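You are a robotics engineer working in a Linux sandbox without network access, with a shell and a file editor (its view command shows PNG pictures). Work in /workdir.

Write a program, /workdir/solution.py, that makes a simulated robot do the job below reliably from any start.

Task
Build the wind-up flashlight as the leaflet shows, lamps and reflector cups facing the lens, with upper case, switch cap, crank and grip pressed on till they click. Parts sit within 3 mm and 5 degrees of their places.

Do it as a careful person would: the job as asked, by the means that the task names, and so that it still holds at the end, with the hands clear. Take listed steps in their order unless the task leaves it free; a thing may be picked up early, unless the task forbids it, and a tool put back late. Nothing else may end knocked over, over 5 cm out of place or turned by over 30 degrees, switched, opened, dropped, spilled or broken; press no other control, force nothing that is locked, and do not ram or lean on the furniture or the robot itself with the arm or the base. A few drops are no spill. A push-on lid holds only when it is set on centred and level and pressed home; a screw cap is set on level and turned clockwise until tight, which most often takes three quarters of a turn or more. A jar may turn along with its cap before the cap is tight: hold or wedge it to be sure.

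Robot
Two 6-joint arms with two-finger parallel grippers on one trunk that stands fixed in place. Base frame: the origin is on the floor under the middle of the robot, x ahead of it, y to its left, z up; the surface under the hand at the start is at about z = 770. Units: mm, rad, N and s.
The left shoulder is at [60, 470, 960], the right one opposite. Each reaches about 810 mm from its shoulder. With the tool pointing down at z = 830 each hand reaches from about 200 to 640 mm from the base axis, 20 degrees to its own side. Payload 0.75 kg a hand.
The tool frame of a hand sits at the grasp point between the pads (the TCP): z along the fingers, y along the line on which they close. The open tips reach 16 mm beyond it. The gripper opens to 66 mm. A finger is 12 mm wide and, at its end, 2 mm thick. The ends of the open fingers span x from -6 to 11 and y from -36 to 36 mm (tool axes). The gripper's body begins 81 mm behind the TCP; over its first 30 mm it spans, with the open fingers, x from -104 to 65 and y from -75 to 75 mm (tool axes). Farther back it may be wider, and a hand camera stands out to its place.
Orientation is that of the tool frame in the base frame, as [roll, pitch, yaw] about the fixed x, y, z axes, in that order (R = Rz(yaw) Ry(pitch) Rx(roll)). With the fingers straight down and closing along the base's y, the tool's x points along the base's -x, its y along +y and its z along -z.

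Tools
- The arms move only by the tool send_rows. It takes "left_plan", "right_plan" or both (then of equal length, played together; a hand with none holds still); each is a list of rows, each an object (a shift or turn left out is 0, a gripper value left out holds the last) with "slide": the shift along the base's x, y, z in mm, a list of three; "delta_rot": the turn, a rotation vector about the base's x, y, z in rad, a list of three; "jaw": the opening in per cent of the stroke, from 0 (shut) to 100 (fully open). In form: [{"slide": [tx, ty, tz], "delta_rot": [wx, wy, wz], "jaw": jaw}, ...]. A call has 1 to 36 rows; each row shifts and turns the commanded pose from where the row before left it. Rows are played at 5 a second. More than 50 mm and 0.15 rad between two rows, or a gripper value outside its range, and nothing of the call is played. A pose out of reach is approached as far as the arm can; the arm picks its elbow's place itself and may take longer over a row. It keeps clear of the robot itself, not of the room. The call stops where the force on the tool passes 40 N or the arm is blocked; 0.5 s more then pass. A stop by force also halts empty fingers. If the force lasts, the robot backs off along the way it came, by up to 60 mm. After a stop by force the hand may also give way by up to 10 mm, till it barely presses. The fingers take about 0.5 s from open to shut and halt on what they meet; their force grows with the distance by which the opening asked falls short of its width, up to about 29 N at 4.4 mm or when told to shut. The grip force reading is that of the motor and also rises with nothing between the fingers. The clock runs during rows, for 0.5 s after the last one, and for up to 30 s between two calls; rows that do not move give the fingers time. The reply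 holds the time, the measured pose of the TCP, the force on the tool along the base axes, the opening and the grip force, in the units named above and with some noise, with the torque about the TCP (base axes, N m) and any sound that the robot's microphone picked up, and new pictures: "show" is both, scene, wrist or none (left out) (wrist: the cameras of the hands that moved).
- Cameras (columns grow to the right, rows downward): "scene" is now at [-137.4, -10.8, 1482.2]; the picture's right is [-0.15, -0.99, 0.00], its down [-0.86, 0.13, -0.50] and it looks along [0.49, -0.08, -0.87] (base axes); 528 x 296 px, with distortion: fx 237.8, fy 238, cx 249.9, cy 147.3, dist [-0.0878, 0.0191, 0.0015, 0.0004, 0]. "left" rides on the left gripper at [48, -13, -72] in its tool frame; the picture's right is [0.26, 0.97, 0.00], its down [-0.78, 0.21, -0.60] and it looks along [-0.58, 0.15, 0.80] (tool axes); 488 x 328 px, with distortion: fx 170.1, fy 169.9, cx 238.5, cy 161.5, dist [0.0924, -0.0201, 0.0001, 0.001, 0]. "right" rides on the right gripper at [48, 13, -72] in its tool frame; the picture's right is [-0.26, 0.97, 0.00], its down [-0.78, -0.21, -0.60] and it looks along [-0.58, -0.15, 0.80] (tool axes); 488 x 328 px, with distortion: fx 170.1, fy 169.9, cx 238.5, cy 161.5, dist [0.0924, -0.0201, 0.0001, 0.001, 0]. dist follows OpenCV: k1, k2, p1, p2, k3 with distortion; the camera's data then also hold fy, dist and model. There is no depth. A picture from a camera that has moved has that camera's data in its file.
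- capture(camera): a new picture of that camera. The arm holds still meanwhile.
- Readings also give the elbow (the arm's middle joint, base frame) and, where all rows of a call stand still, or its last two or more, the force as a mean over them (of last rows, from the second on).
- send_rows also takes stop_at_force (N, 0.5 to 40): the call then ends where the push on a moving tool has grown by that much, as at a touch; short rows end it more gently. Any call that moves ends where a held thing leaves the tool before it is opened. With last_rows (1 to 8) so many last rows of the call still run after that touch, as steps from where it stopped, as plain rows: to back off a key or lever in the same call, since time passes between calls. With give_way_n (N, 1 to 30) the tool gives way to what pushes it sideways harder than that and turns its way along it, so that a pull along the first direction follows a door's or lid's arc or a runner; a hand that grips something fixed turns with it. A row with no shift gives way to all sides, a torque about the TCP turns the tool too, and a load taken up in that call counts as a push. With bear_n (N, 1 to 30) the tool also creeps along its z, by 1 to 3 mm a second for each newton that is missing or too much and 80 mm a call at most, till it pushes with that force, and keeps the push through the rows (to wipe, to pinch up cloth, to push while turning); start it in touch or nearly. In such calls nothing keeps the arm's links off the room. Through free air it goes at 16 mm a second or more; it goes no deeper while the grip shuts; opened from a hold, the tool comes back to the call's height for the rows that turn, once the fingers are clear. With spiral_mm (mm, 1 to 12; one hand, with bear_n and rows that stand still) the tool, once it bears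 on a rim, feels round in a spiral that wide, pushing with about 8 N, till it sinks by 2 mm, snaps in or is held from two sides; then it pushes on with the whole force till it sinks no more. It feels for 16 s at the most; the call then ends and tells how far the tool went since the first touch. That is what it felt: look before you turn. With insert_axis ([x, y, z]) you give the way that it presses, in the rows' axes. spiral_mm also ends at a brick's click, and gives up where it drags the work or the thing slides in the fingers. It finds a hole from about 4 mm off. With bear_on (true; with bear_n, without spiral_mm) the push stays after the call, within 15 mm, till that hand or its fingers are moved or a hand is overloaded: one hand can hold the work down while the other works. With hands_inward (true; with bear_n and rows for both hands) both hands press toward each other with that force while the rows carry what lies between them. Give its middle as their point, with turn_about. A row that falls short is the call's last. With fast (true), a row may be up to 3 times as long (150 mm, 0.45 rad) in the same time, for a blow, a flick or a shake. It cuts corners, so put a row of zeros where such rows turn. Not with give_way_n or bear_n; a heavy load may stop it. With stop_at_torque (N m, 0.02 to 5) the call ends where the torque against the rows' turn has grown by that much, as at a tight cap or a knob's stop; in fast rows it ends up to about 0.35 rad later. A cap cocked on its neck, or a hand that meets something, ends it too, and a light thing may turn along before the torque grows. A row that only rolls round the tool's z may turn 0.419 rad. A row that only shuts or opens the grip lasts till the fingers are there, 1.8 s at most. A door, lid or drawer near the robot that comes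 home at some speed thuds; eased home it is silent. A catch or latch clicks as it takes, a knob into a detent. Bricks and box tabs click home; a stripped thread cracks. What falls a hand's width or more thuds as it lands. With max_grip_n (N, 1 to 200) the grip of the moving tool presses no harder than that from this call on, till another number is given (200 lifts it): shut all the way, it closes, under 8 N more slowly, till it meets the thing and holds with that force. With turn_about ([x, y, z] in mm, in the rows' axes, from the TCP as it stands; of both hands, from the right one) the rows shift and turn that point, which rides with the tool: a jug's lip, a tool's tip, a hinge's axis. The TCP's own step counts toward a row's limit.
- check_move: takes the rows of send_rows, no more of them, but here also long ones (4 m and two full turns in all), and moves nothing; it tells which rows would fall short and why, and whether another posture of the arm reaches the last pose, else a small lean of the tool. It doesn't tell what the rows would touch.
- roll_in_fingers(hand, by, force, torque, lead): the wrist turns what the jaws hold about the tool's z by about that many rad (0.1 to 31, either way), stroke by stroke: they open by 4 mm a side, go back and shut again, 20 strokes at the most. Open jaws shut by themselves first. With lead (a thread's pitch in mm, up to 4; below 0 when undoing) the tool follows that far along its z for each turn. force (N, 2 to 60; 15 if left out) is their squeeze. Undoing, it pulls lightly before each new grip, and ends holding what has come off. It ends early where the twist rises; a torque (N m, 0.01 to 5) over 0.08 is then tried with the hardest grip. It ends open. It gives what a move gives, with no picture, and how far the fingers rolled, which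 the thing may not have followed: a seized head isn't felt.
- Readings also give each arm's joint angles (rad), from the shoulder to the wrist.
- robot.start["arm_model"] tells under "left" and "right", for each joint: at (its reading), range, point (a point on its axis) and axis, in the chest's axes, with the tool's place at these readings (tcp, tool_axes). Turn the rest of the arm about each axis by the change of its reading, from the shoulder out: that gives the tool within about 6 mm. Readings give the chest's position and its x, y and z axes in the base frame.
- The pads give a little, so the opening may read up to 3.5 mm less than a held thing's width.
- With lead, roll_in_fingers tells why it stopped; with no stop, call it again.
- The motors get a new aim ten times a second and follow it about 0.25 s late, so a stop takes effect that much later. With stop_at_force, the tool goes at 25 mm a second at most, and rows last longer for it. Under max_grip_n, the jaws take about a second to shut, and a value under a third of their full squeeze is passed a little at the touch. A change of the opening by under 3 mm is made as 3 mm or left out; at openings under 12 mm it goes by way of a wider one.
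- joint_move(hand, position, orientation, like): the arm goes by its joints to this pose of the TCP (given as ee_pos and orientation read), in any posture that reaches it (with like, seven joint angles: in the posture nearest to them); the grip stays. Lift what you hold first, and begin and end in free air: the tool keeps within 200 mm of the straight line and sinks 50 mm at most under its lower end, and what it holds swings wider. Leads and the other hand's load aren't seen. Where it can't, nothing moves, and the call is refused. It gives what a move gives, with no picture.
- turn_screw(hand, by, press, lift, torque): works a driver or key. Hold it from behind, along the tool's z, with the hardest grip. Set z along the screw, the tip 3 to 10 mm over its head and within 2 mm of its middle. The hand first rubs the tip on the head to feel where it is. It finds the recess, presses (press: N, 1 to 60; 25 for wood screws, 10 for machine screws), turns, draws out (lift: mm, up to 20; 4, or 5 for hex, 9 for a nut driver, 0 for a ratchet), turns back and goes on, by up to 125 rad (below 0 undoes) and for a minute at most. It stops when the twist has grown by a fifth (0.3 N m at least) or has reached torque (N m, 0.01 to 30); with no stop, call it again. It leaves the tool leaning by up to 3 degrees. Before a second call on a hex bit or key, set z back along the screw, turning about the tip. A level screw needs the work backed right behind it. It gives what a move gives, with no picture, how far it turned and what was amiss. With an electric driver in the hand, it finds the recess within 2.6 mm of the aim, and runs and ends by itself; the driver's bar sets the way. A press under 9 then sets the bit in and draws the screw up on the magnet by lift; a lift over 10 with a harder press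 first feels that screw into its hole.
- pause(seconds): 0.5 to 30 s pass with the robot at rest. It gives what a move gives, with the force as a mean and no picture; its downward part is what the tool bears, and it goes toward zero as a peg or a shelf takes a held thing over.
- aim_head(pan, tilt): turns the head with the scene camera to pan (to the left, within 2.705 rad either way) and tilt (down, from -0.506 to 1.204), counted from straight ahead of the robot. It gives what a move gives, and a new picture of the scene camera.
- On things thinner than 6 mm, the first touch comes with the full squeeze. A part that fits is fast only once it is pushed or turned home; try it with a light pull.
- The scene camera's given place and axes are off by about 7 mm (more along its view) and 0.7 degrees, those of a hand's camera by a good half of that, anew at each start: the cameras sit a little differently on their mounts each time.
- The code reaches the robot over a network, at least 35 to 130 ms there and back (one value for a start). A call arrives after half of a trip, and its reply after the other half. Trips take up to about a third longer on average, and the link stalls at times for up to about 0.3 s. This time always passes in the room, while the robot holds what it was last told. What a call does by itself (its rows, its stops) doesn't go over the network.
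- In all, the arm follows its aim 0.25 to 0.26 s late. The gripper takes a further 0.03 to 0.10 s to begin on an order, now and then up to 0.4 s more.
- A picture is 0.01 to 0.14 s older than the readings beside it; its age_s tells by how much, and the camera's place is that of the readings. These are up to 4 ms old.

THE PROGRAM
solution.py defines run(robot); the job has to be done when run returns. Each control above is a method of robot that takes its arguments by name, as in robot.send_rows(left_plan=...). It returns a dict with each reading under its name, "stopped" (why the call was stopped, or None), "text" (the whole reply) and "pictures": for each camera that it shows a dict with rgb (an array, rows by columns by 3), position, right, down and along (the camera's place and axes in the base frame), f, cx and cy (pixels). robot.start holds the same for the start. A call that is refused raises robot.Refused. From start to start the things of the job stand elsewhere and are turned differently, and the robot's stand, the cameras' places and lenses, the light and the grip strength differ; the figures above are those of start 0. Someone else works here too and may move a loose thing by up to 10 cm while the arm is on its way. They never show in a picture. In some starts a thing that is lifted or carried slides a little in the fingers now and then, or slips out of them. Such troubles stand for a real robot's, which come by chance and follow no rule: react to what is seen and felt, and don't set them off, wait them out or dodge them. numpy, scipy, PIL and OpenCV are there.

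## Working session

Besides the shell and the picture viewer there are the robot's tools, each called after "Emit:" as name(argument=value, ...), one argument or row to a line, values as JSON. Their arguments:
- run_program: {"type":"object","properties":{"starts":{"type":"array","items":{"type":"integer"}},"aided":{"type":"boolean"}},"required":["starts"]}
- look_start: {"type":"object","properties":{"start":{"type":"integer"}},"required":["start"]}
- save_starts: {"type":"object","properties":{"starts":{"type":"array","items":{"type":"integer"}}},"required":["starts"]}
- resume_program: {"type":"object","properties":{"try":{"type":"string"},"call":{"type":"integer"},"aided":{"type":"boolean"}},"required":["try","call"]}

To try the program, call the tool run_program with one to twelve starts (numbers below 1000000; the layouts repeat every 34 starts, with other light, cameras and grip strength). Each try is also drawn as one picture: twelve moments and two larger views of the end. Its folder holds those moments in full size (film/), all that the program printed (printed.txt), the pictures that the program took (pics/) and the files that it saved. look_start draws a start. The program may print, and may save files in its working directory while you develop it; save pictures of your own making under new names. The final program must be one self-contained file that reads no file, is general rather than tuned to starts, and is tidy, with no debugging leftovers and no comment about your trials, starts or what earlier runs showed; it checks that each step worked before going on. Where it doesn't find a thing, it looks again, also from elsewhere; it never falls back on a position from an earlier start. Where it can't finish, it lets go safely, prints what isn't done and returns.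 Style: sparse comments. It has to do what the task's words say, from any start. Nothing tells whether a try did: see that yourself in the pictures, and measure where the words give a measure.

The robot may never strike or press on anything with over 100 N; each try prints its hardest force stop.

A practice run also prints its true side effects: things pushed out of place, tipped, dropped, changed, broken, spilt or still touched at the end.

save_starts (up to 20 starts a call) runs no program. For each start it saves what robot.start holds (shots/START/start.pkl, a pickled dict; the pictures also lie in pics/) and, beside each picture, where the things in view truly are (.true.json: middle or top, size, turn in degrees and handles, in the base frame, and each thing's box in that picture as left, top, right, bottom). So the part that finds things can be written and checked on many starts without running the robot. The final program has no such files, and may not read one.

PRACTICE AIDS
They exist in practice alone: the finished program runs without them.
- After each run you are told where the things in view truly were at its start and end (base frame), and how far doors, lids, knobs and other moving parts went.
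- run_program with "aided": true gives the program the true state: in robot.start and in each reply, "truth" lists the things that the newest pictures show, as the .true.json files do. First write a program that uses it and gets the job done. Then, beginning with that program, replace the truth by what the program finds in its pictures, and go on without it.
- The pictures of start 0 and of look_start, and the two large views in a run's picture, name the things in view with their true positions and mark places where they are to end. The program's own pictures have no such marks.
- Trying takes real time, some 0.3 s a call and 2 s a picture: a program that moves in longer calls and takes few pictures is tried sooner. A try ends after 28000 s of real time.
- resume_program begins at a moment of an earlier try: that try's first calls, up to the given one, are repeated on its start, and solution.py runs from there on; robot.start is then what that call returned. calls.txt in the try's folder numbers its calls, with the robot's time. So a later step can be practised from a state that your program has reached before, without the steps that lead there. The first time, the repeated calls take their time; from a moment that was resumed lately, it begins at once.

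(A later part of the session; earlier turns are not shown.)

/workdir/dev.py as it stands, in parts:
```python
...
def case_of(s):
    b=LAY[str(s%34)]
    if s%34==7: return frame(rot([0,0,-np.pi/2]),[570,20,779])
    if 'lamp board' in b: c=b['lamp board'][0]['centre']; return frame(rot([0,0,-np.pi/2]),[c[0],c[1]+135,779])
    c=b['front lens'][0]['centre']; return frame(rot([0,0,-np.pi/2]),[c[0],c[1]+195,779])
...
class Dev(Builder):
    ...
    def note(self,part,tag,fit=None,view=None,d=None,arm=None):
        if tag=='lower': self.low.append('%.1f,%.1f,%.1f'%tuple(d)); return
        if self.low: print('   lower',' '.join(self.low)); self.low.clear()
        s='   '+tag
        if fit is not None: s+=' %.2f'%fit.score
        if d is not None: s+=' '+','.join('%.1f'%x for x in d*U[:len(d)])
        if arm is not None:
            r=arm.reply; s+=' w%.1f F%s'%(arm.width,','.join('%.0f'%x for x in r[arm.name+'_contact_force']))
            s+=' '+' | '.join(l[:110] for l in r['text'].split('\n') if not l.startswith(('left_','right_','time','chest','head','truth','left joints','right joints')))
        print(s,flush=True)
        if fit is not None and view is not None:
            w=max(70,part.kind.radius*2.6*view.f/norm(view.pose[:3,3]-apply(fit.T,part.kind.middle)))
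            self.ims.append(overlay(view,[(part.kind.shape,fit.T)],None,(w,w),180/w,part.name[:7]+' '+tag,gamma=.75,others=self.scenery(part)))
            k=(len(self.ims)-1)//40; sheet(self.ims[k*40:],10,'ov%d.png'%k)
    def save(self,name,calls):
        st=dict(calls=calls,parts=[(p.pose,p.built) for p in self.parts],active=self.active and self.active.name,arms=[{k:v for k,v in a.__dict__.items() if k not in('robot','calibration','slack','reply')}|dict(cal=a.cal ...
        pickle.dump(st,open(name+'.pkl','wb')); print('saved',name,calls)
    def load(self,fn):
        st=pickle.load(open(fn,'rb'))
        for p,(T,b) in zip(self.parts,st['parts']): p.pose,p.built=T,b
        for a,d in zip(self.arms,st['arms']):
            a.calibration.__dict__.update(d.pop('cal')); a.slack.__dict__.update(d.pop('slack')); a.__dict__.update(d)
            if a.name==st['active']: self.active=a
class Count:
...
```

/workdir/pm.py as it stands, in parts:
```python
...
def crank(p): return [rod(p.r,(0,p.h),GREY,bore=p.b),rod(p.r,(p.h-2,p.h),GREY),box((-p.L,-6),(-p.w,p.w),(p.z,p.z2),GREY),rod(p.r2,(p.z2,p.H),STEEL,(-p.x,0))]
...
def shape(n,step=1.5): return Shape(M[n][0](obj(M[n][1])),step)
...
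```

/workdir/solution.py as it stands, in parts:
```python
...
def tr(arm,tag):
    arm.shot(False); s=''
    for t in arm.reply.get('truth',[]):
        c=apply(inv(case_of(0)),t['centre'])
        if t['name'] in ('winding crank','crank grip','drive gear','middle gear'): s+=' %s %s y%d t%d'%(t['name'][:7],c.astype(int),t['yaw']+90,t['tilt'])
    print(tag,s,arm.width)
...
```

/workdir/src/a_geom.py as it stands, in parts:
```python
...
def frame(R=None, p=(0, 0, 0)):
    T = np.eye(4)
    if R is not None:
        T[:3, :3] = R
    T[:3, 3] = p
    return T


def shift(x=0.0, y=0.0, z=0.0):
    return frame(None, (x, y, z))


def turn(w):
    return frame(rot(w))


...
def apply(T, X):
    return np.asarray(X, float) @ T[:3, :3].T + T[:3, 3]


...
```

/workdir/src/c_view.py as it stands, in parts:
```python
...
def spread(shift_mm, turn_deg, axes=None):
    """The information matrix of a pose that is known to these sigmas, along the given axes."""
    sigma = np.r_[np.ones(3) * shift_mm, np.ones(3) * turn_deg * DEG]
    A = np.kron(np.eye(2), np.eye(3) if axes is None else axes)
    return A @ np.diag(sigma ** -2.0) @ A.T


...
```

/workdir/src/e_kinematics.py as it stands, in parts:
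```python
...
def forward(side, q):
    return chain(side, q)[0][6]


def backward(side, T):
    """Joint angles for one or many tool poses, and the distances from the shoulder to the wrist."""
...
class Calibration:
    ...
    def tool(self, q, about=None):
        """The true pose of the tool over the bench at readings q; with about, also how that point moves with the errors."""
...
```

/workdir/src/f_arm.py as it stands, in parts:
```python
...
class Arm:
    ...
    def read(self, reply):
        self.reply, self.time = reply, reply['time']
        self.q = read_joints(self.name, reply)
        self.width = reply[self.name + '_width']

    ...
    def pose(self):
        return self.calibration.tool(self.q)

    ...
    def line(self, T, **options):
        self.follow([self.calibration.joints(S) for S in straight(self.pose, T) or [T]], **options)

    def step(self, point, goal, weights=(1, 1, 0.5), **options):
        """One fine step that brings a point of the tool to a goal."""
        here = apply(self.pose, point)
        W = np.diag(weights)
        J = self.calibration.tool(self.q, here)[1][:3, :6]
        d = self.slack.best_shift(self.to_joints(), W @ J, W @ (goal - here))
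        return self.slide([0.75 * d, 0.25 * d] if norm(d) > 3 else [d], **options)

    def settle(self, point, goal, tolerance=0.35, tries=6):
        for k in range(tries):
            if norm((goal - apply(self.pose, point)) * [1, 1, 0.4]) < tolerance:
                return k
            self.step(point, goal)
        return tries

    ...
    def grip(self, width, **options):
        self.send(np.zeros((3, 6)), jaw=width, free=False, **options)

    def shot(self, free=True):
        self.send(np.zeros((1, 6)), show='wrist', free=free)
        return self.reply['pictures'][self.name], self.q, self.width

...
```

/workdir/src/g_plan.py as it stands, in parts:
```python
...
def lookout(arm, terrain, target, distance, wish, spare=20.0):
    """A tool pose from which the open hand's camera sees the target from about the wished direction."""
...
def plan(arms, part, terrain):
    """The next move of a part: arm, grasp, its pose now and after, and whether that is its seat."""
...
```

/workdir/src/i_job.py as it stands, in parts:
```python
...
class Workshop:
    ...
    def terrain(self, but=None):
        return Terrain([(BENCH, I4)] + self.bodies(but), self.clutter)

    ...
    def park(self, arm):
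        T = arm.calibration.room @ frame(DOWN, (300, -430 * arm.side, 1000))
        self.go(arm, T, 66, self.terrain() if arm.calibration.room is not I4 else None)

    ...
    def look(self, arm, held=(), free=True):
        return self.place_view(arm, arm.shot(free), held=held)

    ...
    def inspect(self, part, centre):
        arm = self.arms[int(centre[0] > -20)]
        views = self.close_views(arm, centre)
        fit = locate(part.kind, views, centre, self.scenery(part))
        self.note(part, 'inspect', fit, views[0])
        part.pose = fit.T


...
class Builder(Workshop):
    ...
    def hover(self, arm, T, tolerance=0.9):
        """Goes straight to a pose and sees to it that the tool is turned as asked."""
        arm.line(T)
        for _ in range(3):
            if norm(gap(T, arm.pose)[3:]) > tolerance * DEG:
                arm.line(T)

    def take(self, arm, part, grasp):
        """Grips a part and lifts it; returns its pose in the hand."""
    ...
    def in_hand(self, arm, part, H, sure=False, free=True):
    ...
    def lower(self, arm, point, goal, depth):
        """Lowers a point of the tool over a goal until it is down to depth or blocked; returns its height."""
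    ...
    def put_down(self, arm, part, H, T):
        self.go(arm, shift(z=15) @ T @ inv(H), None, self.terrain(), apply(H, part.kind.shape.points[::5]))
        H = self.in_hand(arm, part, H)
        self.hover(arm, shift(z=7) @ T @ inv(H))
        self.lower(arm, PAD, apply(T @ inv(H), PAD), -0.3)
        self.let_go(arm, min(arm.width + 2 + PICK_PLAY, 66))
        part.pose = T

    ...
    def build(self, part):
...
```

Emit:
resume_program(
  try="023_start0",
  call=766,
  aided=true,
)

```text
start 0: the program ran to its end; ended at 1396 s after 59 calls; force stops 1, the hardest at 42 N; side effects: wt cover is still touched; picture: runs/024_start0/film.png
truly, at the start (base frame, mm): dynamo middle [303.0, 185.0, 791.0], turned 111.0 degrees; storage cell middle [359.0, 199.0, 789.0], turned 135.0 degrees; storage cell middle [383.0, 251.0, 789.0], turned -106.0 degrees; small gear middle [444.0, 388.0, 779.0], turned -43.0 degrees; middle gear middle [345.0, 366.0, 781.0], turned 5.0 degrees; drive gear middle [274.0, 279.0, 792.0], turned -115.0 degrees; lamp board middle [420.0, -65.0, 794.0], turned -90.0 degrees; triple reflector middle [496.0, -178.0, 776.0], turned 14.0 degrees; front lens middle [420.0, -125.0, 794.0], turned -90.0 degrees; upper case middle [310.0, 70.0, 792.0], turned -90.0 degrees; switch cap middle [267.0, -205.0, 783.0], turned -155.0 degrees; winding crank middle [259.0, -77.0, 786.0], turned 79.0 degrees; crank grip middle [323.0, -48.0, 786.0], turned 54.0 degrees; dead battery middle [298.0, 480.0, 798.0], turned 147.0 degrees; new white battery middle [262.0, 480.0, 798.0], turned 147.0 degrees; flashlight leaflet middle [602.0, 180.0, 903.0], turned -91.0 degrees
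truly, at the end (base frame, mm): drive gear middle [420.0, 55.0, 819.0], turned -112.0 degrees; upper case middle [421.0, 72.0, 812.0], turned -90.0 degrees; winding crank middle [411.0, 81.0, 830.0], turned -74.0 degrees; crank grip middle [403.0, 108.0, 837.0], turned -68.0 degrees; lower case middle [421.0, 72.0, 796.0], turned -90.0 degrees; assembly board middle [360.0, 72.0, 779.0], turned -90.0 degrees; flashlight leaflet middle [602.0, 180.0, 903.0], turned -91.0 degrees; dead battery middle [298.0, 480.0, 798.0], turned 147.0 degrees; new white battery middle [262.0, 480.0, 798.0], turned 147.0 degrees; dead battery middle [298.0, 525.0, 798.0], turned 147.0 degrees; new white battery middle [262.0, 525.0, 798.0], turned 147.0 degrees; battery stand middle [280.0, 525.0, 781.0], turned -90.0 degrees; flat battery box middle [558.0, -135.0, 791.0], turned -81.0 degrees; dead battery middle [298.0, 570.0, 798.0], turned 147.0 degrees; new white battery middle [262.0, 570.0, 798.0], turned 147.0 degrees; battery tester middle [680.0, -180.0, 787.0], turned -90.0 degrees
ve g [17  0 41] y-36 t3 winding [-7 -1 56] y1 t3 crank g [-35  -2  67] y4 t3 14.1
at 4.0  drive g [17  0 39] y-38 t3 winding [-8  0 54] y-1 t3 crank g [-36   0  65] y4 t3 14.1
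open  drive g [16  0 40] y-37 t8 winding [-10   0  52] y0 t8 crank g [-39   0  59] y5 t8 17.0
later  drive g [16  0 40] y-37 t8 winding [-10  -1  51] y1 t8 crank g [-39  -1  59] y6 t8 17.0
shut  drive g [16  0 40] y-36 t8 winding [-10  -1  51] y1 t8 crank g [-39  -2  59] y7 t8 14.1
level  drive g [18  0 44] y-37 t3 winding [-7  0 58] y0 t3 crank g [-35  -1  69] y6 t3 14.1
at 5.0  drive g [18  0 39] y-40 t5 winding [-8  0 53] y-3 t5 crank g [-36   1  63] y5 t5 14.1
open  drive g [17  0 40] y-41 t8 winding [-9  0 51] y-3 t8 crank g [-38   2  59] y5 t8 17.0
later  drive g [17  0 40] y-41 t8 winding [-9  0 51] y-3 t8 crank g [-38   2  59] y5 t8 17.0
shut  drive g [17  0 40] y-39 t8 winding [-9  0 51] y-2 t8 crank g [-38   0  59] y6 t8 13.6
level  drive g [19  0 39] y-37 t4 winding [-6 -1 54] y0 t4 crank g [-33  -2  65] y8 t4 13.4
at 3.5  drive g [19 -1 39] y-37 t5 winding [-6 -2 53] y0 t5 crank g [-34  -3  64] y7 t5 13.4
open  drive g [17  0 40] y-36 t8 winding [-9 -2 51] y1 t9 crank g [-38  -3  59] y8 t9 17.4
later  drive g [18  0 40] y-35 t8 winding [-9 -2 51] y2 t8 crank g [-37  -4  59] y9 t8 17.4
shut  drive g [17 -1 40] y-22 t9 winding [-8 -8 51] y15 t9 crank g [-36 -16  59] y22 t9 0.0
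Traceback (most recent call last):
  File "solution.py", line 17, in run
    arm.line(crank(1)@inv(H),free=False); arm.settle(point,apply(crank(1),[-52.5,0,22]),.5); tr(arm,'level')
                                          ~~~~~~~~~~^^^^^^^^^^^^^^^^^^^^^^^^^^^^^^^^^^^^^^^
  File "/workdir/src/f_arm.py", line 137, in settle
    self.step(point, goal)
    ~~~~~~~~~^^^^^^^^^^^^^
  File "/workdir/src/f_arm.py", line 131, in step
    return self.slide([0.75 * d, 0.25 * d] if norm(d) > 3 else [d], **options)
           ~~~~~~~~~~^^^^^^^^^^^^^^^^^^^^^^^^^^^^^^^^^^^^^^^^^^^^^^^^^^^^^^^^^
  File "/workdir/src/f_arm.py", line 120, in slide
    return self.send([np.r_[d, 0, 0, 0] for d in shifts], self.to_joints() @ np.sum(shifts, 0), **options)
           ~~~~~~~~~^^^^^^^^^^^^^^^^^^^^^^^^^^^^^^^^^^^^^^^^^^^^^^^^^^^^^^^^^^^^^^^^^^^^^^^^^^^^^^^^^^^^^^
  File "/workdir/src/f_arm.py", line 101, in send
    raise Trouble(self.reply['stopped'])
dev.Trouble: stopped in row 2 (right hand): the force on the tool passed its limit at 42 N (the readings are from after the stop); the commanded pose is now the measured one
```

```bash
cd /workdir; cp runs/023_start0/solution.py solution.py; python - <<'EOF'
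s=open('solution.py').read()
s=s.replace("Count(robot,717); ws=X(robot); ws.load('/workdir/runs/021_start0/s11.pkl')","Count(robot,788); ws=X(robot); ws.load('/workdir/runs/022_start0/s12.pkl'); ws.parts[11].pose=None")
s=s.replace("""        for z in -1,-2,-3:
            arm.step(point,level+[z*.6,0,z],free=False)
""","""        for z in -1,-2,-3,-3.5,-4:
            arm.step(point,level+[z*.6,0,z],free=False); arm.shot(False); tr(arm,('middle gear','drive gear'))
""").replace("spread(.5,[1,1,2])","spread(.8,[1,1,3])")
open('solution.py','w').write(s)
EOF
```

```text
(no output)
```

Emit:
resume_program(
  try="022_start0",
  call=788,
  aided=true,
)

```text
start 0: the program ran to its end; ended at 1456 s after 79 calls; force stops 0; side effects: none; picture: runs/025_start0/film.png
truly, at the start (base frame, mm): dynamo middle [303.0, 185.0, 791.0], turned 111.0 degrees; storage cell middle [359.0, 199.0, 789.0], turned 135.0 degrees; storage cell middle [383.0, 251.0, 789.0], turned -106.0 degrees; small gear middle [444.0, 388.0, 779.0], turned -43.0 degrees; middle gear middle [345.0, 366.0, 781.0], turned 5.0 degrees; drive gear middle [274.0, 279.0, 792.0], turned -115.0 degrees; lamp board middle [420.0, -65.0, 794.0], turned -90.0 degrees; triple reflector middle [496.0, -178.0, 776.0], turned 14.0 degrees; front lens middle [420.0, -125.0, 794.0], turned -90.0 degrees; upper case middle [310.0, 70.0, 792.0], turned -90.0 degrees; switch cap middle [267.0, -205.0, 783.0], turned -155.0 degrees; winding crank middle [259.0, -77.0, 786.0], turned 79.0 degrees; crank grip middle [323.0, -48.0, 786.0], turned 54.0 degrees; dead battery middle [298.0, 480.0, 798.0], turned 147.0 degrees; new white battery middle [262.0, 480.0, 798.0], turned 147.0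 degrees; flashlight leaflet middle [602.0, 180.0, 903.0], turned -91.0 degrees
truly, at the end (base frame, mm): upper case middle [419.0, 69.0, 812.0], turned -90.0 degrees; winding crank middle [421.0, 79.0, 830.0], turned -94.0 degrees; crank grip middle [423.0, 107.0, 838.0], turned -52.0 degrees; lower case middle [419.0, 69.0, 796.0], turned -90.0 degrees; assembly board middle [360.0, 70.0, 779.0], turned -90.0 degrees; dead battery middle [298.0, 480.0, 798.0], turned 147.0 degrees; new white battery middle [262.0, 480.0, 798.0], turned 147.0 degrees; flashlight leaflet middle [602.0, 180.0, 903.0], turned -91.0 degrees; dead battery middle [298.0, 525.0, 798.0], turned 147.0 degrees; new white battery middle [262.0, 525.0, 798.0], turned 147.0 degrees; battery stand middle [280.0, 525.0, 781.0], turned -90.0 degrees; dead battery middle [298.0, 570.0, 798.0], turned 147.0 degrees; new white battery middle [262.0, 570.0, 798.0], turned 147.0 degrees; flat battery box middle [558.0, -135.0, 791.0], turned -81.0 degrees; battery tester middle [680.0, -180.0, 787.0], turned -90.0 degrees; test battery box middle [542.0, -280.0, 791.0], turned -95.0 degrees
ue
   before 0.31 -0.2,-0.2,0.0,0.0,-0.0,-0.0
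   near 0.08 -0.0,0.0,-0.0,0.0,-0.0,0.0
   grasp miss -0.7,0.0,0.8,0.9,0.5,1.2
   shut w14.1 F0,-3,11 
   in hand 0.15 0.1,-0.0,0.0,0.0,-0.0,-0.0
   in hand 0.17 0.0,-0.0,0.0,0.0,0.0,-0.0
   crank 0.27 0.3,-1.5,-0.4,0.3,0.1,1.7
      T winding crank [-8. -4. 51.] yaw 3.0 tilt 8 [35. 67.]
      T crank grip [-38.  -3.  74.] yaw 41.0 tilt 8 [63. 84.]
   down -0.2,0.5,0.5 w14.1 F-4,-4,2 
   down 0.7,-0.4,-4.5 w14.1 F3,3,-0 
   down 0.3,-0.5,-4.9 w14.1 F1,2,2 
   down 0.2,-0.5,-6.9 w14.1 F1,1,3 
   down -0.3,-0.3,-8.5 w14.1 F-1,-1,3 
   down -0.6,-0.2,-9.1 w14.1 F2,2,4 
   down -1.0,0.1,-9.3 w14.1 F2,0,5 
      T drive gear [17. -1. 40.] yaw -33.0 tilt 11 [23. 58.]
      T winding crank [-10.  -4.  50.] yaw 5.0 tilt 12 [32. 68.]
      T crank grip [-39.  -6.  57.] yaw 41.0 tilt 7 [47. 68.]
   push 6 -0.5,0.3,-10.6 w14.1 F0,-1,8 heard: snap
      T winding crank [-10.  -4.  50.] yaw 5.0 tilt 11 [32. 67.]
      T crank grip [-39.  -6.  56.] yaw 41.0 tilt 8 [46. 67.]
   relaxed -1.2,0.9,-8.8 w14.1 F-0,-2,3 
saved snapped 832
      T drive gear [16. -1. 40.] yaw -33.0 tilt 9 [23. 56.]
      T winding crank [-11.  -3.  50.] yaw 4.0 tilt 9 [34. 67.]
      T crank grip [-39.  -5.  58.] yaw 40.0 tilt 8 [47. 68.]
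   level -0.4,0.2,0.2 w14.1 F-0,1,1 
      T drive gear [19. -1. 39.] yaw -38.0 tilt 1 [26. 53.]
      T winding crank [-5. -1. 54.] yaw -1.0 tilt 1 [42. 66.]
      T crank grip [-33.   0.  65.] yaw 40.0 tilt 1 [56. 75.]
      T drive gear [19. -1. 39.] yaw -39.0 tilt 1 [26. 53.]
      T drive gear [19. -1. 39.] yaw -39.0 tilt 2 [26. 53.]
      T drive gear [19. -1. 39.] yaw -39.0 tilt 2 [26. 53.]
      T drive gear [19. -1. 39.] yaw -39.0 tilt 2 [26. 53.]
      T drive gear [18.  0. 39.] yaw -40.0 tilt 3 [25. 53.]
   lowered -1.8,2.8,-1.7 w14.1 F-5,-6,4 
      T drive gear [18.  0. 39.] yaw -41.0 tilt 3 [25. 53.]
      T winding crank [-7.  1. 53.] yaw -3.0 tilt 3 [40. 66.]
      T crank grip [-35.   2.  64.] yaw 39.0 tilt 2 [54. 73.]
      T drive gear [18. -1. 40.] yaw -41.0 tilt 7 [24. 56.]
      T winding crank [-9.  1. 51.] yaw -3.0 tilt 7 [36. 67.]
      T crank grip [-37.   2.  59.] yaw 39.0 tilt 7 [49. 70.]
      T winding crank [-9.  1. 51.] yaw -4.0 tilt 7 [36. 67.]
      T crank grip [-37.   3.  59.] yaw 38.0 tilt 7 [49. 70.]
saved s13 860
      T winding crank [-9.  1. 51.] yaw -4.0 tilt 7 [36. 67.]
      T crank grip [-37.   3.  59.] yaw 38.0 tilt 7 [49. 70.]
   seated 0.39 -1.2,0.2,3.3,1.3,-6.6,-3.9
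```

```bash
cd /workdir; cat > solution.py <<'EOF'
import sys; sys.path.insert(0,'/workdir')
from dev import *
import traceback
def tr(arm,tag):
    arm.shot(False); s=''
    for t in arm.reply.get('truth',[]):
        c=apply(inv(case_of(0)),t['centre'])
        if t['name'] in ('winding crank','crank grip','drive gear','middle gear'): s+=' %s %s y%d t%d'%(t['name'][:7],c.astype(int),t['yaw']+90,t['tilt'])
    print(tag,s,arm.width)
def load(arm,point,force,rows=3):
    J=arm.calibration.tool(arm.q,apply(arm.pose,point))[1][:3,:6]
    more=force-arm.reply[arm.name+'_contact_force'][2]
    now=arm.slack.lead.mean(1); lead=now-J[2]*more/arm.STIFFNESS
    arm.aim(arm.q+np.r_[np.linspace(now,lead,rows+1),[lead]*2],free=False)
class X(Dev):
    def insert(s,arm,part,H,T,width):
        kind=part.kind; tip=apply(inv(T),part.seat[:3,3])
        s.go(arm,shift(z=kind.entry+18)@T@inv(H),None,s.terrain(),apply(H,kind.shape.points[::5]))
        H=s.in_hand(arm,part,H); s.hover(arm,shift(z=kind.entry+8)@T@inv(H),0.6); H=s.in_hand(arm,part,H,True)
        point,goal=apply(H,tip),part.seat[:3,3]
        if kind is GRIP: goal=goal+part.seat[:3,2]*[1,1,0]*6
        arm.settle(point,goal+EZ*(kind.entry+2.5),0.3,8)
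        s.lower(arm,point,goal,-3); s.note(part,'stalled',None,None,apply(arm.pose,point)-goal,arm); tr(arm,'')
        for f in 6,10,14,18,22,26:
            load(arm,point,f); s.note(part,'push %d'%f,None,None,apply(arm.pose,point)-goal,arm)
            if 'snap' in arm.reply['text']: break
        for _ in range(5):
            F=arm.reply[arm.name+'_contact_force'][2]
            if F<5: break
            load(arm,point,F*.5)
        s.note(part,'relaxed',None,None,apply(arm.pose,point)-goal,arm); tr(arm,'')
        s.save('snapped'+part.name,s.robot.n)
        if kind is CRANK:
            P=shift(18.6,0,26.3); arm.line(P@turn(EY*-3*DEG)@inv(P)@arm.pose,free=False); tr(arm,'tipped')
        arm.grip(min(width+5,66)); tr(arm,'open'); st=apply(arm.pose,PAD)
        for z in 3,7,12,18: arm.step(PAD,st+EZ*z)
        part.pose=T; s.robot.pause(seconds=20); tr(arm,'later'); print([t['name'] for t in arm.reply['truth']])
def run(robot):
    robot=Count(robot,601); ws=X(robot); ws.load('/workdir/runs/021_start0/s10.pkl'); crank,grip=ws.parts[10],ws.parts[12]
    try:
        ws.inspect(crank,crank.centre)
        cost,(k,g,crank.pose,T,last)=plan(ws.arms,crank,ws.terrain(crank)); arm=ws.arms[k]; ws.use(arm)
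        ws.put_down(arm,crank,ws.take(arm,crank,g),T); ws.inspect(grip,grip.centre); ws.inspect(crank,crank.centre); ws.save('stands',robot.n)
        grip.seat=crank.pose@shift(-52.5,0,13.7); ws.build(grip); grip.pose=None; ws.save('gripon',robot.n)
        crank.seat=shift(18.4,0,43.3); CRANK.entry=9.5; ws.inspect(crank,crank.centre); ws.build(crank)
    except Exception: traceback.print_exc(file=sys.stdout)
EOF
```

```text
(no output)
```

Emit:
resume_program(
  try="021_start0",
  call=601,
  aided=true,
)

```text
start 0: the program ran to its end; ended at 1292 s after 153 calls; force stops 0; side effects: none; picture: runs/026_start0/film.png
truly, at the start (base frame, mm): dynamo middle [303.0, 185.0, 791.0], turned 111.0 degrees; storage cell middle [359.0, 199.0, 789.0], turned 135.0 degrees; storage cell middle [383.0, 251.0, 789.0], turned -106.0 degrees; small gear middle [444.0, 388.0, 779.0], turned -43.0 degrees; middle gear middle [345.0, 366.0, 781.0], turned 5.0 degrees; drive gear middle [274.0, 279.0, 792.0], turned -115.0 degrees; lamp board middle [420.0, -65.0, 794.0], turned -90.0 degrees; triple reflector middle [496.0, -178.0, 776.0], turned 14.0 degrees; front lens middle [420.0, -125.0, 794.0], turned -90.0 degrees; upper case middle [310.0, 70.0, 792.0], turned -90.0 degrees; switch cap middle [267.0, -205.0, 783.0], turned -155.0 degrees; winding crank middle [259.0, -77.0, 786.0], turned 79.0 degrees; crank grip middle [323.0, -48.0, 786.0], turned 54.0 degrees; dead battery middle [298.0, 480.0, 798.0], turned 147.0 degrees; new white battery middle [262.0, 480.0, 798.0], turned 147.0 degrees; flashlight leaflet middle [602.0, 180.0, 903.0], turned -91.0 degrees
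truly, at the end (base frame, mm): upper case middle [419.0, 71.0, 812.0], turned -90.0 degrees; winding crank middle [420.0, 80.0, 830.0], turned -92.0 degrees; crank grip middle [260.0, -20.0, 788.0], turned 67.0 degrees; lower case middle [419.0, 71.0, 796.0], turned -90.0 degrees; assembly board middle [360.0, 70.0, 779.0], turned -90.0 degrees; flashlight leaflet middle [602.0, 180.0, 903.0], turned -91.0 degrees; flat battery box middle [558.0, -135.0, 791.0], turned -81.0 degrees; battery tester middle [680.0, -180.0, 787.0], turned -90.0 degrees; rechargeable battery box middle [575.0, -416.0, 791.0], turned -104.0 degrees; sponge middle [565.0, -530.0, 786.0]; rechargeable battery middle [576.0, -440.0, 779.0], turned 168.0 degrees; test battery box middle [542.0, -280.0, 791.0], turned -95.0 degrees; rechargeable battery middle [578.0, -391.0, 779.0], turned -38.0 degrees; test key middle [660.0, -219.0, 795.0], slid to -0.0 (shut 0.0, open 2.0); tail cap middle [680.0, -535.0, 867.0], turned -90.0 degrees; torch middle [680.0, -535.0, 822.0], turned -90.0 degrees
truly, parts that move: test key slides from 0 (shut) to 2 (open) mm: -0 at the start, -0 to -0 on the way, -0 at the end
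 as the arm can: row 1 (row 1: the arm would meet the robot's body; 
   relaxed 0.8,-1.5,20.6 w13.9 F-0,-0,1 right hand out of reach, approached as far as the arm can: row 1 (row 1: the arm would meet the robot's body; 
  middle  [-9  0 29] y-33 t0 drive g [18  0 39] y-36 t0 winding [  47 -122    9] y150 t9 crank g [  74 -139   37] y-82 t7 13.9
saved snappedgrip 688
open  middle  [-9  0 29] y-33 t0 drive g [18  0 39] y-36 t0 winding [  47 -122    9] y150 t9 crank g [  89 -160    9] y157 t180 19.8
later  middle  [-9  0 29] y-33 t0 drive g [18  0 39] y-36 t0 winding [  47 -122    9] y150 t9 crank g [  89 -160    9] y157 t180 19.8
['dynamo', 'small gear', 'middle gear', 'drive gear', 'triple reflector', 'upper case', 'switch cap', 'winding crank', 'crank grip', 'assembly board', 'lower case', 'dead battery', 'new white battery', 'dead battery', 'new white battery', 'battery stand']
saved gripon 696
   inspect 0.36
crank left cost 0.2 w 17.6 lean 8/0 True
   before 0.37 -0.3,-0.4,-0.0,0.0,-0.2,0.0
   near 0.35 -0.2,-0.1,0.2,-0.0,0.3,-0.3
   grasp miss 0.1,-0.1,0.9,0.2,-0.1,0.5
   shut w17.0 F-2,4,-1 
   in hand 0.28 0.0,-0.1,0.0,0.0,-0.3,-0.3
   in hand 0.27 -0.0,-0.0,-0.0,0.0,-0.0,-0.0
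   lower 0.5,0.4,10.2 0.3,0.7,9.0 0.3,0.7,9.0 0.4,0.7,8.9
   stalled 0.4,0.7,8.9 w17.0 F4,-4,3 
  middle  [-9  0 29] y-33 t0 drive g [18  0 39] y-36 t0 winding [-5  1 63] y-1 t0 crank g [  89 -160    9] y157 t180 17.0
   push 6 0.6,1.0,8.9 w17.0 F-1,-0,4 
   push 10 0.4,0.7,8.7 w17.0 F2,-1,12 
   push 14 -0.4,-0.6,7.1 w17.0 F0,-1,12 
   push 18 -0.5,-2.0,-0.1 w17.0 F0,0,12 
   push 22 -0.8,-2.5,-0.6 w17.0 F4,-5,23 
   push 26 -1.0,-2.9,-1.0 w17.0 F2,-2,24 
   relaxed -0.7,-2.1,0.2 w17.1 F5,-6,3 
  middle  [-9 -1 29] y-33 t0 drive g [18 -1 39] y-35 t3 winding [-6 -1 57] y-1 t4 crank g [  89 -160    9] y157 t180 17.1
saved snappedcrank 744
tipped  middle  [-9 -1 29] y-33 t0 drive g [17 -1 39] y-35 t4 winding [-8  0 57] y-1 t1 crank g [  89 -160    9] y157 t180 17.1
open  middle  [-9 -1 29] y-34 t3 drive g [16 -1 40] y-35 t7 winding [-10   0  51] y-2 t12 crank g [  89 -160    9] y157 t180 23.0
later  middle  [-9 -1 29] y-34 t3 drive g [16 -1 40] y-35 t7 winding [-10   0  51] y-2 t12 crank g [  89 -160    9] y157 t180 23.0
['dynamo', 'small gear', 'middle gear', 'drive gear', 'triple reflector', 'upper case', 'switch cap', 'winding crank', 'crank grip', 'lower case', 'assembly board', 'flashlight leaflet', 'flat battery box', 'battery tester', 'rechargeable battery box', 'sponge']
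```

```bash
cd /workdir; head -32 runs/026_start0/printed.txt | cut -c1-330; grep -n "out of reach" runs/026_start0/calls.txt | head -3 | cut -c1-600
```

```text
   inspect 0.32
   before 0.21 0.0,0.0,-0.0,0.1,-0.0,-0.1
   near 0.23 0.1,0.1,-0.0,0.1,0.0,0.0
   grasp miss -0.3,-0.2,0.3,0.2,-0.5,-0.1
   shut w4.5 F1,0,0 
   in hand 0.31 0.1,-0.1,0.7,0.2,-1.0,0.2
   lower -3.4,-0.9,11.7 -3.7,-0.9,11.8 -3.7,-0.8,11.7
   inspect 0.37
   inspect 0.36
saved stands 649
grip right cost 6.3 w 14.6 lean 45/51 True
   before 0.28 -0.1,-0.2,0.0,0.0,-0.0,-0.0
   near 0.21 0.1,-0.1,0.0,0.0,-0.0,0.0
   grasp miss -1.3,-0.0,0.1,1.2,-0.8,0.1
   shut w13.9 F3,3,8 
   in hand 0.18 -0.1,-0.0,-0.1,0.0,0.1,-0.0
   in hand 0.21 -0.0,-0.0,-0.0,0.0,0.0,-0.0
   lower -0.1,-1.2,21.9 -0.0,-1.2,21.8
   stalled -0.0,-1.2,21.8 w13.9 F-0,0,1 
  middle  [-9  0 29] y-33 t0 drive g [18  0 39] y-36 t0 winding [  47 -122    9] y150 t9 crank g [  73 -139   38] y-82 t7 13.9
   push 6 0.3,-1.4,21.3 w13.9 F-0,1,1 right hand out of reach, approached as far as the arm can: row 1 (row 1: the arm would meet the robot's body; 
   push 10 0.4,-1.4,21.2 w13.9 F-0,-0,2 right hand out of reach, approached as far as the arm can: row 1 (row 1: the arm would meet the robot's body; 
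   push 14 0.5,-1.4,21.0 w13.9 F-0,1,1 right hand out of reach, approached as far as the arm can: row 1 (row 1: the arm would meet the robot's body; 
   push 18 0.6,-1.5,20.8 w13.9 F0,0,1 right hand out of reach, approached as far as the arm can: row 1 (row 1: the arm would meet the robot's body; 
   push 22 0.7,-1.5,20.7 w13.9 F-0,0,1 right hand out of reach, approached as far as the arm can: row 1 (row 1: the arm would meet the robot's body; 
   push 26 0.8,-1.5,20.6 w13.9 F-0,-0,1 right hand out of reach, approached as far as the arm can: row 1 (row 1: the arm would meet the robot's body; 
   relaxed 0.8,-1.5,20.6 w13.9 F-0,-0,1 right hand out of reach, approached as far as the arm can: row 1 (row 1: the arm would meet the robot's body; 
  middle  [-9  0 29] y-33 t0 drive g [18  0 39] y-36 t0 winding [  47 -122    9] y150 t9 crank g [  74 -139   37] y-82 t7 13.9
saved snappedgrip 688
open  middle  [-9  0 29] y-33 t0 drive g [18  0 39] y-36 t0 winding [  47 -122    9] y150 t9 crank g [  89 -160    9] y157 t180 19.8
later  middle  [-9  0 29] y-33 t0 drive g [18  0 39] y-36 t0 winding [  47 -122    9] y150 t9 crank g [  89 -160    9] y157 t180 19.8
['dynamo', 'small gear', 'middle gear', 'drive gear', 'triple reflector', 'upper case', 'switch cap', 'winding crank', 'crank grip', 'assembly board', 'lower case', 'dead battery', 'new white battery', 'dead battery', 'new white battery', 'battery stand']
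```

View /workdir/runs/026_start0/film.png

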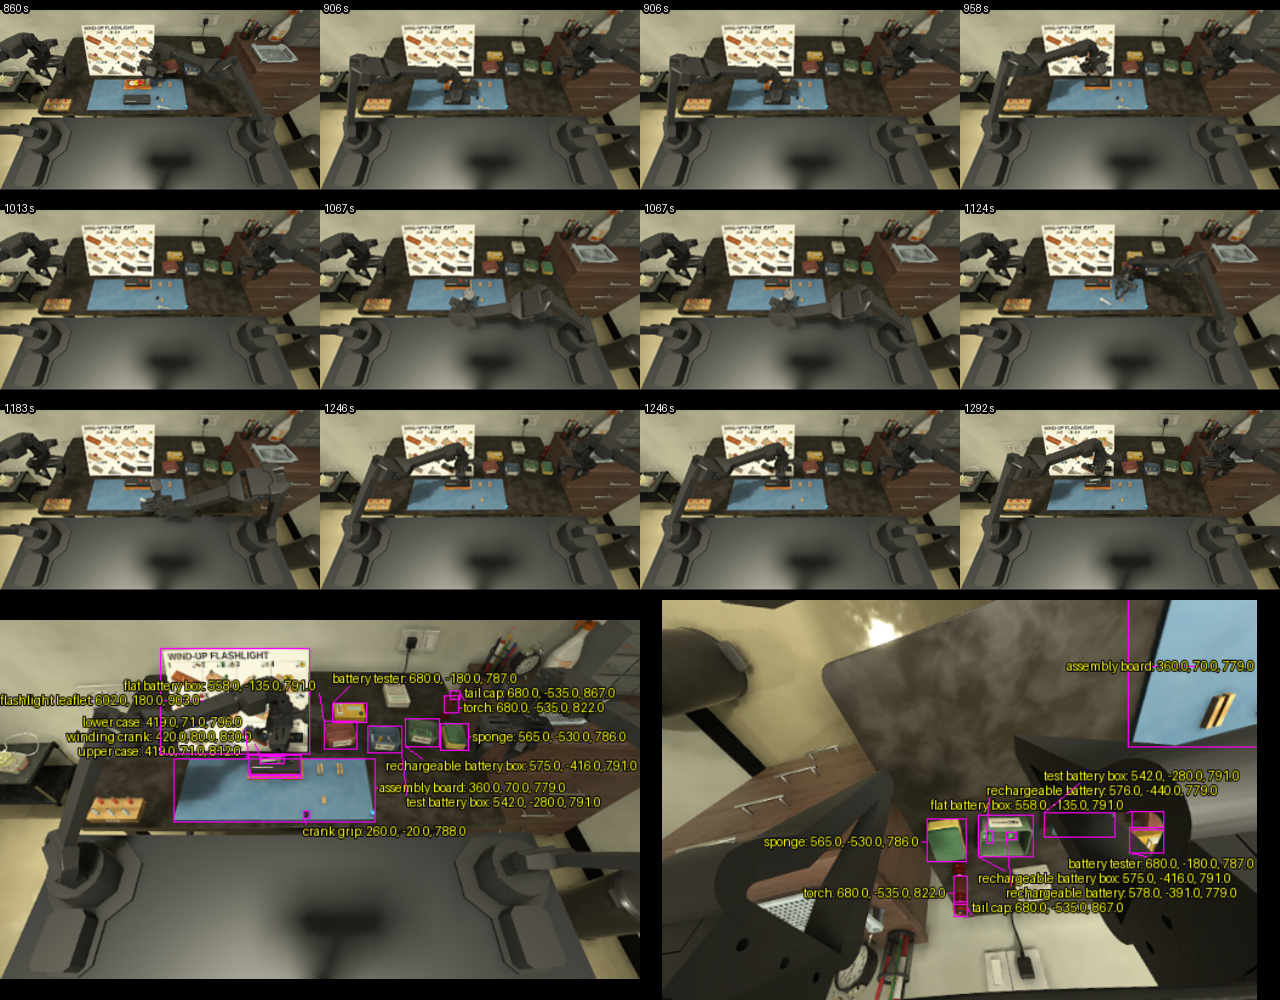

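```bash
cd /workdir
cat > solution.py <<'EOF'
import sys; sys.path.insert(0,'/workdir')
from dev import *
import traceback
def run(robot):
    robot=Count(robot,832); s=Dev(robot); s.load('/workdir/runs/025_start0/snapped.pkl'); arm=s.active; left=s.arms[0]
    def tr(tag):
        r=robot.capture(camera='left'); t_=''
        for t in r.get('truth',[]):
            c=apply(inv(case_of(0)),t['centre'])
            if t['name'] in ('winding crank','crank grip','drive gear','middle gear'): t_+=' %s %s y%d t%d'%(t['name'][:7],c.astype(int),t['yaw']+90,t['tilt'])
        print(tag,t_)
    def crank(deg): return shift(18.6,0,26.3)@turn(EY*-deg*DEG)@shift(0,0,17)
    try:
        T=lookout(left,s.terrain(),np.array([-60.,0,20]),200,(-1.2,0,1),40)[0]; s.go(left,T,66,s.terrain()); tr('first')
        H=inv(arm.pose)@shift(0,-3,0)@crank(9)
        point=apply(H,[-52.5,0,22])
        arm.line(crank(0)@inv(H),free=False); arm.settle(point,apply(crank(0),[-52.5,0,22]),.5); tr('level')
        for a in np.linspace(1,5,7): arm.step(point,apply(crank(a),[-52.5,0,22]),(1,1,1),free=False); tr('at %.1f'%a)
        arm.grip(18); tr('open'); st=apply(arm.pose,PAD)
        for z in 3,7,12,18: arm.step(PAD,st+EZ*z)
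        s.park(left); s.park(arm)
        T0=forward(1,arm.q+arm.slack.lead.mean(1)+arm.sag(arm.q))
        R=rot(EY*-50*DEG)@DOWN; T=frame(R,(280,-100,900)); d=gap(T,T0)
        r=robot.check_move(right_plan=[dict(slide=d[:3].tolist(),delta_rot=d[3:].tolist())]+[dict(slide=[0,0,-5])]*30); print({k:v for k,v in r.items() if k!='pictures'})
    except Exception: traceback.print_exc(file=sys.stdout)
EOF
```

```text
(no output)
```

Emit:
resume_program(
  try="025_start0",
  call=832,
  aided=true,
)

```text
start 0: the program ran to its end; ended at 1434 s after 33 calls; force stops 0; side effects: none; picture: runs/027_start0/film.png
truly, at the start (base frame, mm): dynamo middle [303.0, 185.0, 791.0], turned 111.0 degrees; storage cell middle [359.0, 199.0, 789.0], turned 135.0 degrees; storage cell middle [383.0, 251.0, 789.0], turned -106.0 degrees; small gear middle [444.0, 388.0, 779.0], turned -43.0 degrees; middle gear middle [345.0, 366.0, 781.0], turned 5.0 degrees; drive gear middle [274.0, 279.0, 792.0], turned -115.0 degrees; lamp board middle [420.0, -65.0, 794.0], turned -90.0 degrees; triple reflector middle [496.0, -178.0, 776.0], turned 14.0 degrees; front lens middle [420.0, -125.0, 794.0], turned -90.0 degrees; upper case middle [310.0, 70.0, 792.0], turned -90.0 degrees; switch cap middle [267.0, -205.0, 783.0], turned -155.0 degrees; winding crank middle [259.0, -77.0, 786.0], turned 79.0 degrees; crank grip middle [323.0, -48.0, 786.0], turned 54.0 degrees; dead battery middle [298.0, 480.0, 798.0], turned 147.0 degrees; new white battery middle [262.0, 480.0, 798.0], turned 147.0 degrees; flashlight leaflet middle [602.0, 180.0, 903.0], turned -91.0 degrees
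truly, at the end (base frame, mm): upper case middle [420.0, 70.0, 812.0], turned -90.0 degrees; switch cap middle [291.0, -155.0, 783.0], turned -167.0 degrees; winding crank middle [418.0, 80.0, 830.0], turned -89.0 degrees; crank grip middle [417.0, 109.0, 838.0], turned -51.0 degrees; dead battery middle [298.0, 480.0, 798.0], turned 147.0 degrees; new white battery middle [262.0, 480.0, 798.0], turned 147.0 degrees; dead battery middle [298.0, 525.0, 798.0], turned 147.0 degrees; new white battery middle [262.0, 525.0, 798.0], turned 147.0 degrees; battery stand middle [280.0, 525.0, 781.0], turned -90.0 degrees; dead battery middle [298.0, 570.0, 798.0], turned 147.0 degrees; new white battery middle [262.0, 570.0, 798.0], turned 147.0 degrees; rechargeable battery middle [561.0, -449.0, 779.0], turned -14.0 degrees; rechargeable battery box middle [575.0, -416.0, 791.0], turned -104.0 degrees; sponge middle [565.0, -530.0, 786.0]; rechargeable battery middle [576.0, -440.0, 779.0], turned 168.0 degrees; rechargeable battery middle [578.0, -391.0, 779.0], turned -38.0 degrees
0.0 rad; no clear posture reaches the last pose from here; it does with the tool turned by [0.0, 0.262, 0.0] rad about the base axes)", 'truth': [{'name': 'upper case', 'centre': [420.0, 70.0, 812.0], 'size': [150.0, 56.0, 26.0], 'yaw': -90.0, 'tilt': 0, 'foot_top_z': [799.0, 825.0]}, {'name': 'switch cap', 'centre': [291.0, -155.0, 783.0], 'size': [14.0, 14.0, 9.0], 'yaw': -167.0, 'tilt': 0, 'foot_top_z': [779.0, 788.0]}, {'name': 'winding crank', 'centre': [418.0, 80.0, 830.0], 'size': [67.0, 18.0, 22.0], 'yaw': -89.0, 'tilt': 8, 'foot_top_z': [814.0, 846.0]}, {'name': 'crank grip', 'centre': [417.0, 109.0, 838.0], 'size': [15.0, 15.0, 18.0], 'yaw': -51.0, 'tilt': 8, 'foot_top_z': [828.0, 849.0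]}, {'name': 'dead battery', 'centre': [298.0, 480.0, 798.0], 'size': [44.0, 10.0, 10.0], 'yaw': 147.0, 'tilt': 90, 'foot_top_z': [776.0, 820.0]}, {'name': 'new white battery', 'centre': [262.0, 480.0, 798.0], 'size': [44.0, 10.0, 10.0], 'yaw': 147.0, 'tilt': 90, 'foot_top_z': [776.0, 820.0]}, {'name': 'dead battery', 'centre': [298.0, 525.0, 798.0], 'size': [44.0, 10.0, 10.0], 'yaw': 147.0, 'tilt': 90, 'foot_top_z': [776.0, 820.0]}, {'name': 'new white battery', 'centre': [262.0, 525.0, 798.0], 'size': [44.0, 10.0, 10.0], 'yaw': 147.0, 'tilt': 90, 'foot_top_z': [776.0, 820.0]}, {'name': 'battery stand', 'centre': [280.0, 525.0, 781.0], 'size': [150.0, 68.0, 22.0], 'yaw': -90.0, 'tilt': 0, 'foot_top_z': [770.0, 792.0]}, {'name': 'dead battery', 'centre': [298.0, 570.0, 798.0], 'size': [44.0, 10.0, 10.0], 'yaw': 147.0, 'tilt': 90, 'foot_top_z': [776.0, 820.0]}, {'name': 'new white battery', 'centre': [262.0, 570.0, 798.0], 'size': [44.0, 10.0, 10.0], 'yaw': 147.0, 'tilt': 90, 'foot_top_z': [776.0, 820.0]}, {'name': 'rechargeable battery box', 'centre': [575.0, -416.0, 791.0], 'size': [95.0, 75.0, 42.0], 'yaw': -104.0, 'tilt': 0, 'foot_top_z': [770.0, 812.0]}, {'name': 'sponge', 'centre': [565.0, -530.0, 786.0], 'corners': [[612.0, -504.0, 773.0], [523.0, -496.0, 773.0], [518.0, -556.0, 773.0], [607.0, -564.0, 787.0]], 'top_z': 802.0}, {'name': 'test battery box', 'centre': [542.0, -280.0, 791.0], 'size': [95.0, 75.0, 42.0], 'yaw': -95.0, 'tilt': 0, 'foot_top_z': [770.0, 812.0]}, {'name': 'flashlight leaflet', 'centre': [602.0, 180.0, 903.0], 'size': [420.0, 193.0, 265.0], 'yaw': -91.0, 'tilt': 0, 'foot_top_z': [770.0, 1035.0]}, {'name': 'tail cap', 'centre': [680.0, -535.0, 867.0], 'size': [29.0, 29.0, 18.0], 'yaw': -90.0, 'tilt': 0, 'foot_top_z': [858.0, 876.0]}]}
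```

```bash
cd /workdir; cut -c1-900 runs/027_start0/printed.txt | head -12; grep -o "'text': .*'truth'" runs/027_start0/printed.txt | tail -c 700
```

```text
first  winding [-11  -3  50] y4 t9 crank g [-39  -5  58] y40 t8
level  winding [-6 -2 59] y2 t1 crank g [-34  -3  71] y39 t1
at 1.0  winding [-6 -3 54] y3 t2 crank g [-33  -5  66] y39 t2
at 1.7  winding [-7 -1 54] y1 t2 crank g [-35  -2  65] y39 t2
at 2.3  winding [-7 -1 54] y1 t2 crank g [-35  -2  65] y39 t2
at 3.0  winding [-8 -1 54] y1 t2 crank g [-35  -2  65] y39 t2
at 3.7  winding [-8 -1 53] y0 t3 crank g [-36  -2  64] y38 t2
at 4.3  winding [-8 -2 53] y1 t4 crank g [-36  -3  63] y38 t3
at 5.0  winding [-8 -2 53] y1 t4 crank g [-36  -3  63] y38 t4
open  winding [-10  -2  51] y2 t8 crank g [-39  -4  59] y39 t8
{'stopped': None, 'text': "right hand would fall short: row 15, 16, 17, 18, 19, 20, 21, 22, 23, 24, 25, 26, 27, 28, 29, 30, 31 (row 15: the arm would meet the robot's body; short by 5.0 mm and 0.0 rad; no clear posture reaches the last pose from here; it does with the tool turned by [0.0, 0.262, 0.0] rad about the base axes)", 'right hand would fall short': "row 15, 16, 17, 18, 19, 20, 21, 22, 23, 24, 25, 26, 27, 28, 29, 30, 31 (row 15: the arm would meet the robot's body; short by 5.0 mm and 0.0 rad; no clear posture reaches the last pose from here; it does with the tool turned by [0.0, 0.262, 0.0] rad about the base axes)", 'truth': [{'name': 'upper case', 'centre': [420.0, 70.0, 812.0], 'size': [150.0, 56.0, 26.0], 'yaw': -90.0, 'tilt': 0, 'foot_top_z': [799.0, 825.0]}, {'name': 'switch cap', 'centre': [291.0, -155.0, 783.0], 'size': [14.0, 14.0, 9.0], 'yaw': -167.0, 'tilt': 0, 'foot_
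'text': "right hand would fall short: row 15, 16, 17, 18, 19, 20, 21, 22, 23, 24, 25, 26, 27, 28, 29, 30, 31 (row 15: the arm would meet the robot's body; short by 5.0 mm and 0.0 rad; no clear posture reaches the last pose from here; it does with the tool turned by [0.0, 0.262, 0.0] rad about the base axes)", 'right hand would fall short': "row 15, 16, 17, 18, 19, 20, 21, 22, 23, 24, 25, 26, 27, 28, 29, 30, 31 (row 15: the arm would meet the robot's body; short by 5.0 mm and 0.0 rad; no clear posture reaches the last pose from here; it does with the tool turned by [0.0, 0.262, 0.0] rad about the base axes)", 'truth'
```

```bash
cd /workdir; cat > solution.py <<'EOF'
import sys; sys.path.insert(0,'/workdir')
from dev import *
import traceback,re
def run(robot):
    robot=Count(robot,860); s=Dev(robot); s.load('/workdir/runs/025_start0/s13.pkl'); arm,right=s.arms; crank,grip=s.parts[10],s.parts[12]
    def tr(tag):
        r=robot.capture(camera='right'); t_=''
        for t in r.get('truth',[]):
            c=apply(inv(case_of(0)),t['centre'])
            if t['name'] in ('winding crank','crank grip','drive gear','middle gear'): t_+=' %s %s y%d t%d'%(t['name'][:7],c.astype(int),t['yaw']+90,t['tilt'])
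        print(tag,t_); return 'middle' in t_
    def C(deg): return shift(18.6,0,26.3)@turn(EY*-deg*DEG)@shift(0,0,17)
    try:
        for wish in (1.5,0,1),(1,0,1),(2.5,0,1),(1,.5,1),(1,-.5,1):
            T=lookout(right,s.terrain(),np.array([75.,0,20]),150,wish,30)[0]; s.go(right,T,66,s.terrain())
            if tr('first'): break
        crank.pose=shift(0,0,0)@shift(18.6,0,0)@turn(EZ*-4*DEG)@shift(-18.6,0,0)@C(7); P=crank.pose@shift(-52.5,0,13.7)
        T=P@frame(rot(EY*-25*DEG)@DOWN); T[:3,3]=apply(P,[0,0,7])-T[:3,:3]@PAD
        s.go(arm,shift(z=25)@T,26,s.terrain()); s.look(arm); s.hover(arm,T); arm.grip(0); tr('held')
        H=inv(arm.pose)@crank.pose; point=apply(H,[-52.5,0,22])
        for rep in range(2):
            arm.line(C(1)@inv(H),free=False); arm.settle(point,apply(C(1),[-52.5,0,22]),.5); tr('level')
            for a in np.linspace(2,5,4): arm.step(point,apply(C(a),[-52.5,0,22]),(1,1,1),free=False); tr('at %.1f'%a)
            arm.grip(22); tr('open')
            if not rep: arm.grip(0); H=inv(arm.pose)@C(7.5); point=apply(H,[-52.5,0,22])
        st=apply(arm.pose,PAD)
        for z in 3,7,12,18: arm.step(PAD,st+EZ*z)
        s.park(arm); s.park(right); out=[]
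        rng=np.random.default_rng(0)
        for a in right,arm:
          T0=forward(a.side,a.q+a.slack.lead.mean(1)+a.sag(a.q))
          for k in range(130 if a is right else 50):
            R=rot(EZ*rng.uniform(-70,70)*DEG)@rot(EY*-rng.uniform(0,65)*DEG)@rot(EZ*rng.uniform(-150,150)*DEG)@DOWN
            T=frame(R,(rng.uniform(225,300),-a.side*rng.uniform(-60,330),945)); d=gap(T,T0)
            q,far=backward(a.side,shift(z=-150)@T)
            if far>590 or q[4]<.2: continue
            r=robot.check_move(**{a.name+'_plan':[dict(slide=d[:3].tolist(),delta_rot=d[3:].tolist())]+[dict(slide=[0,0,-5])]*35}); out.append((a.side,T,r['text']))
        pickle.dump(out,open('probe.pkl','wb'))
    except Exception: traceback.print_exc(file=sys.stdout)
EOF
```

```text
(no output)
```

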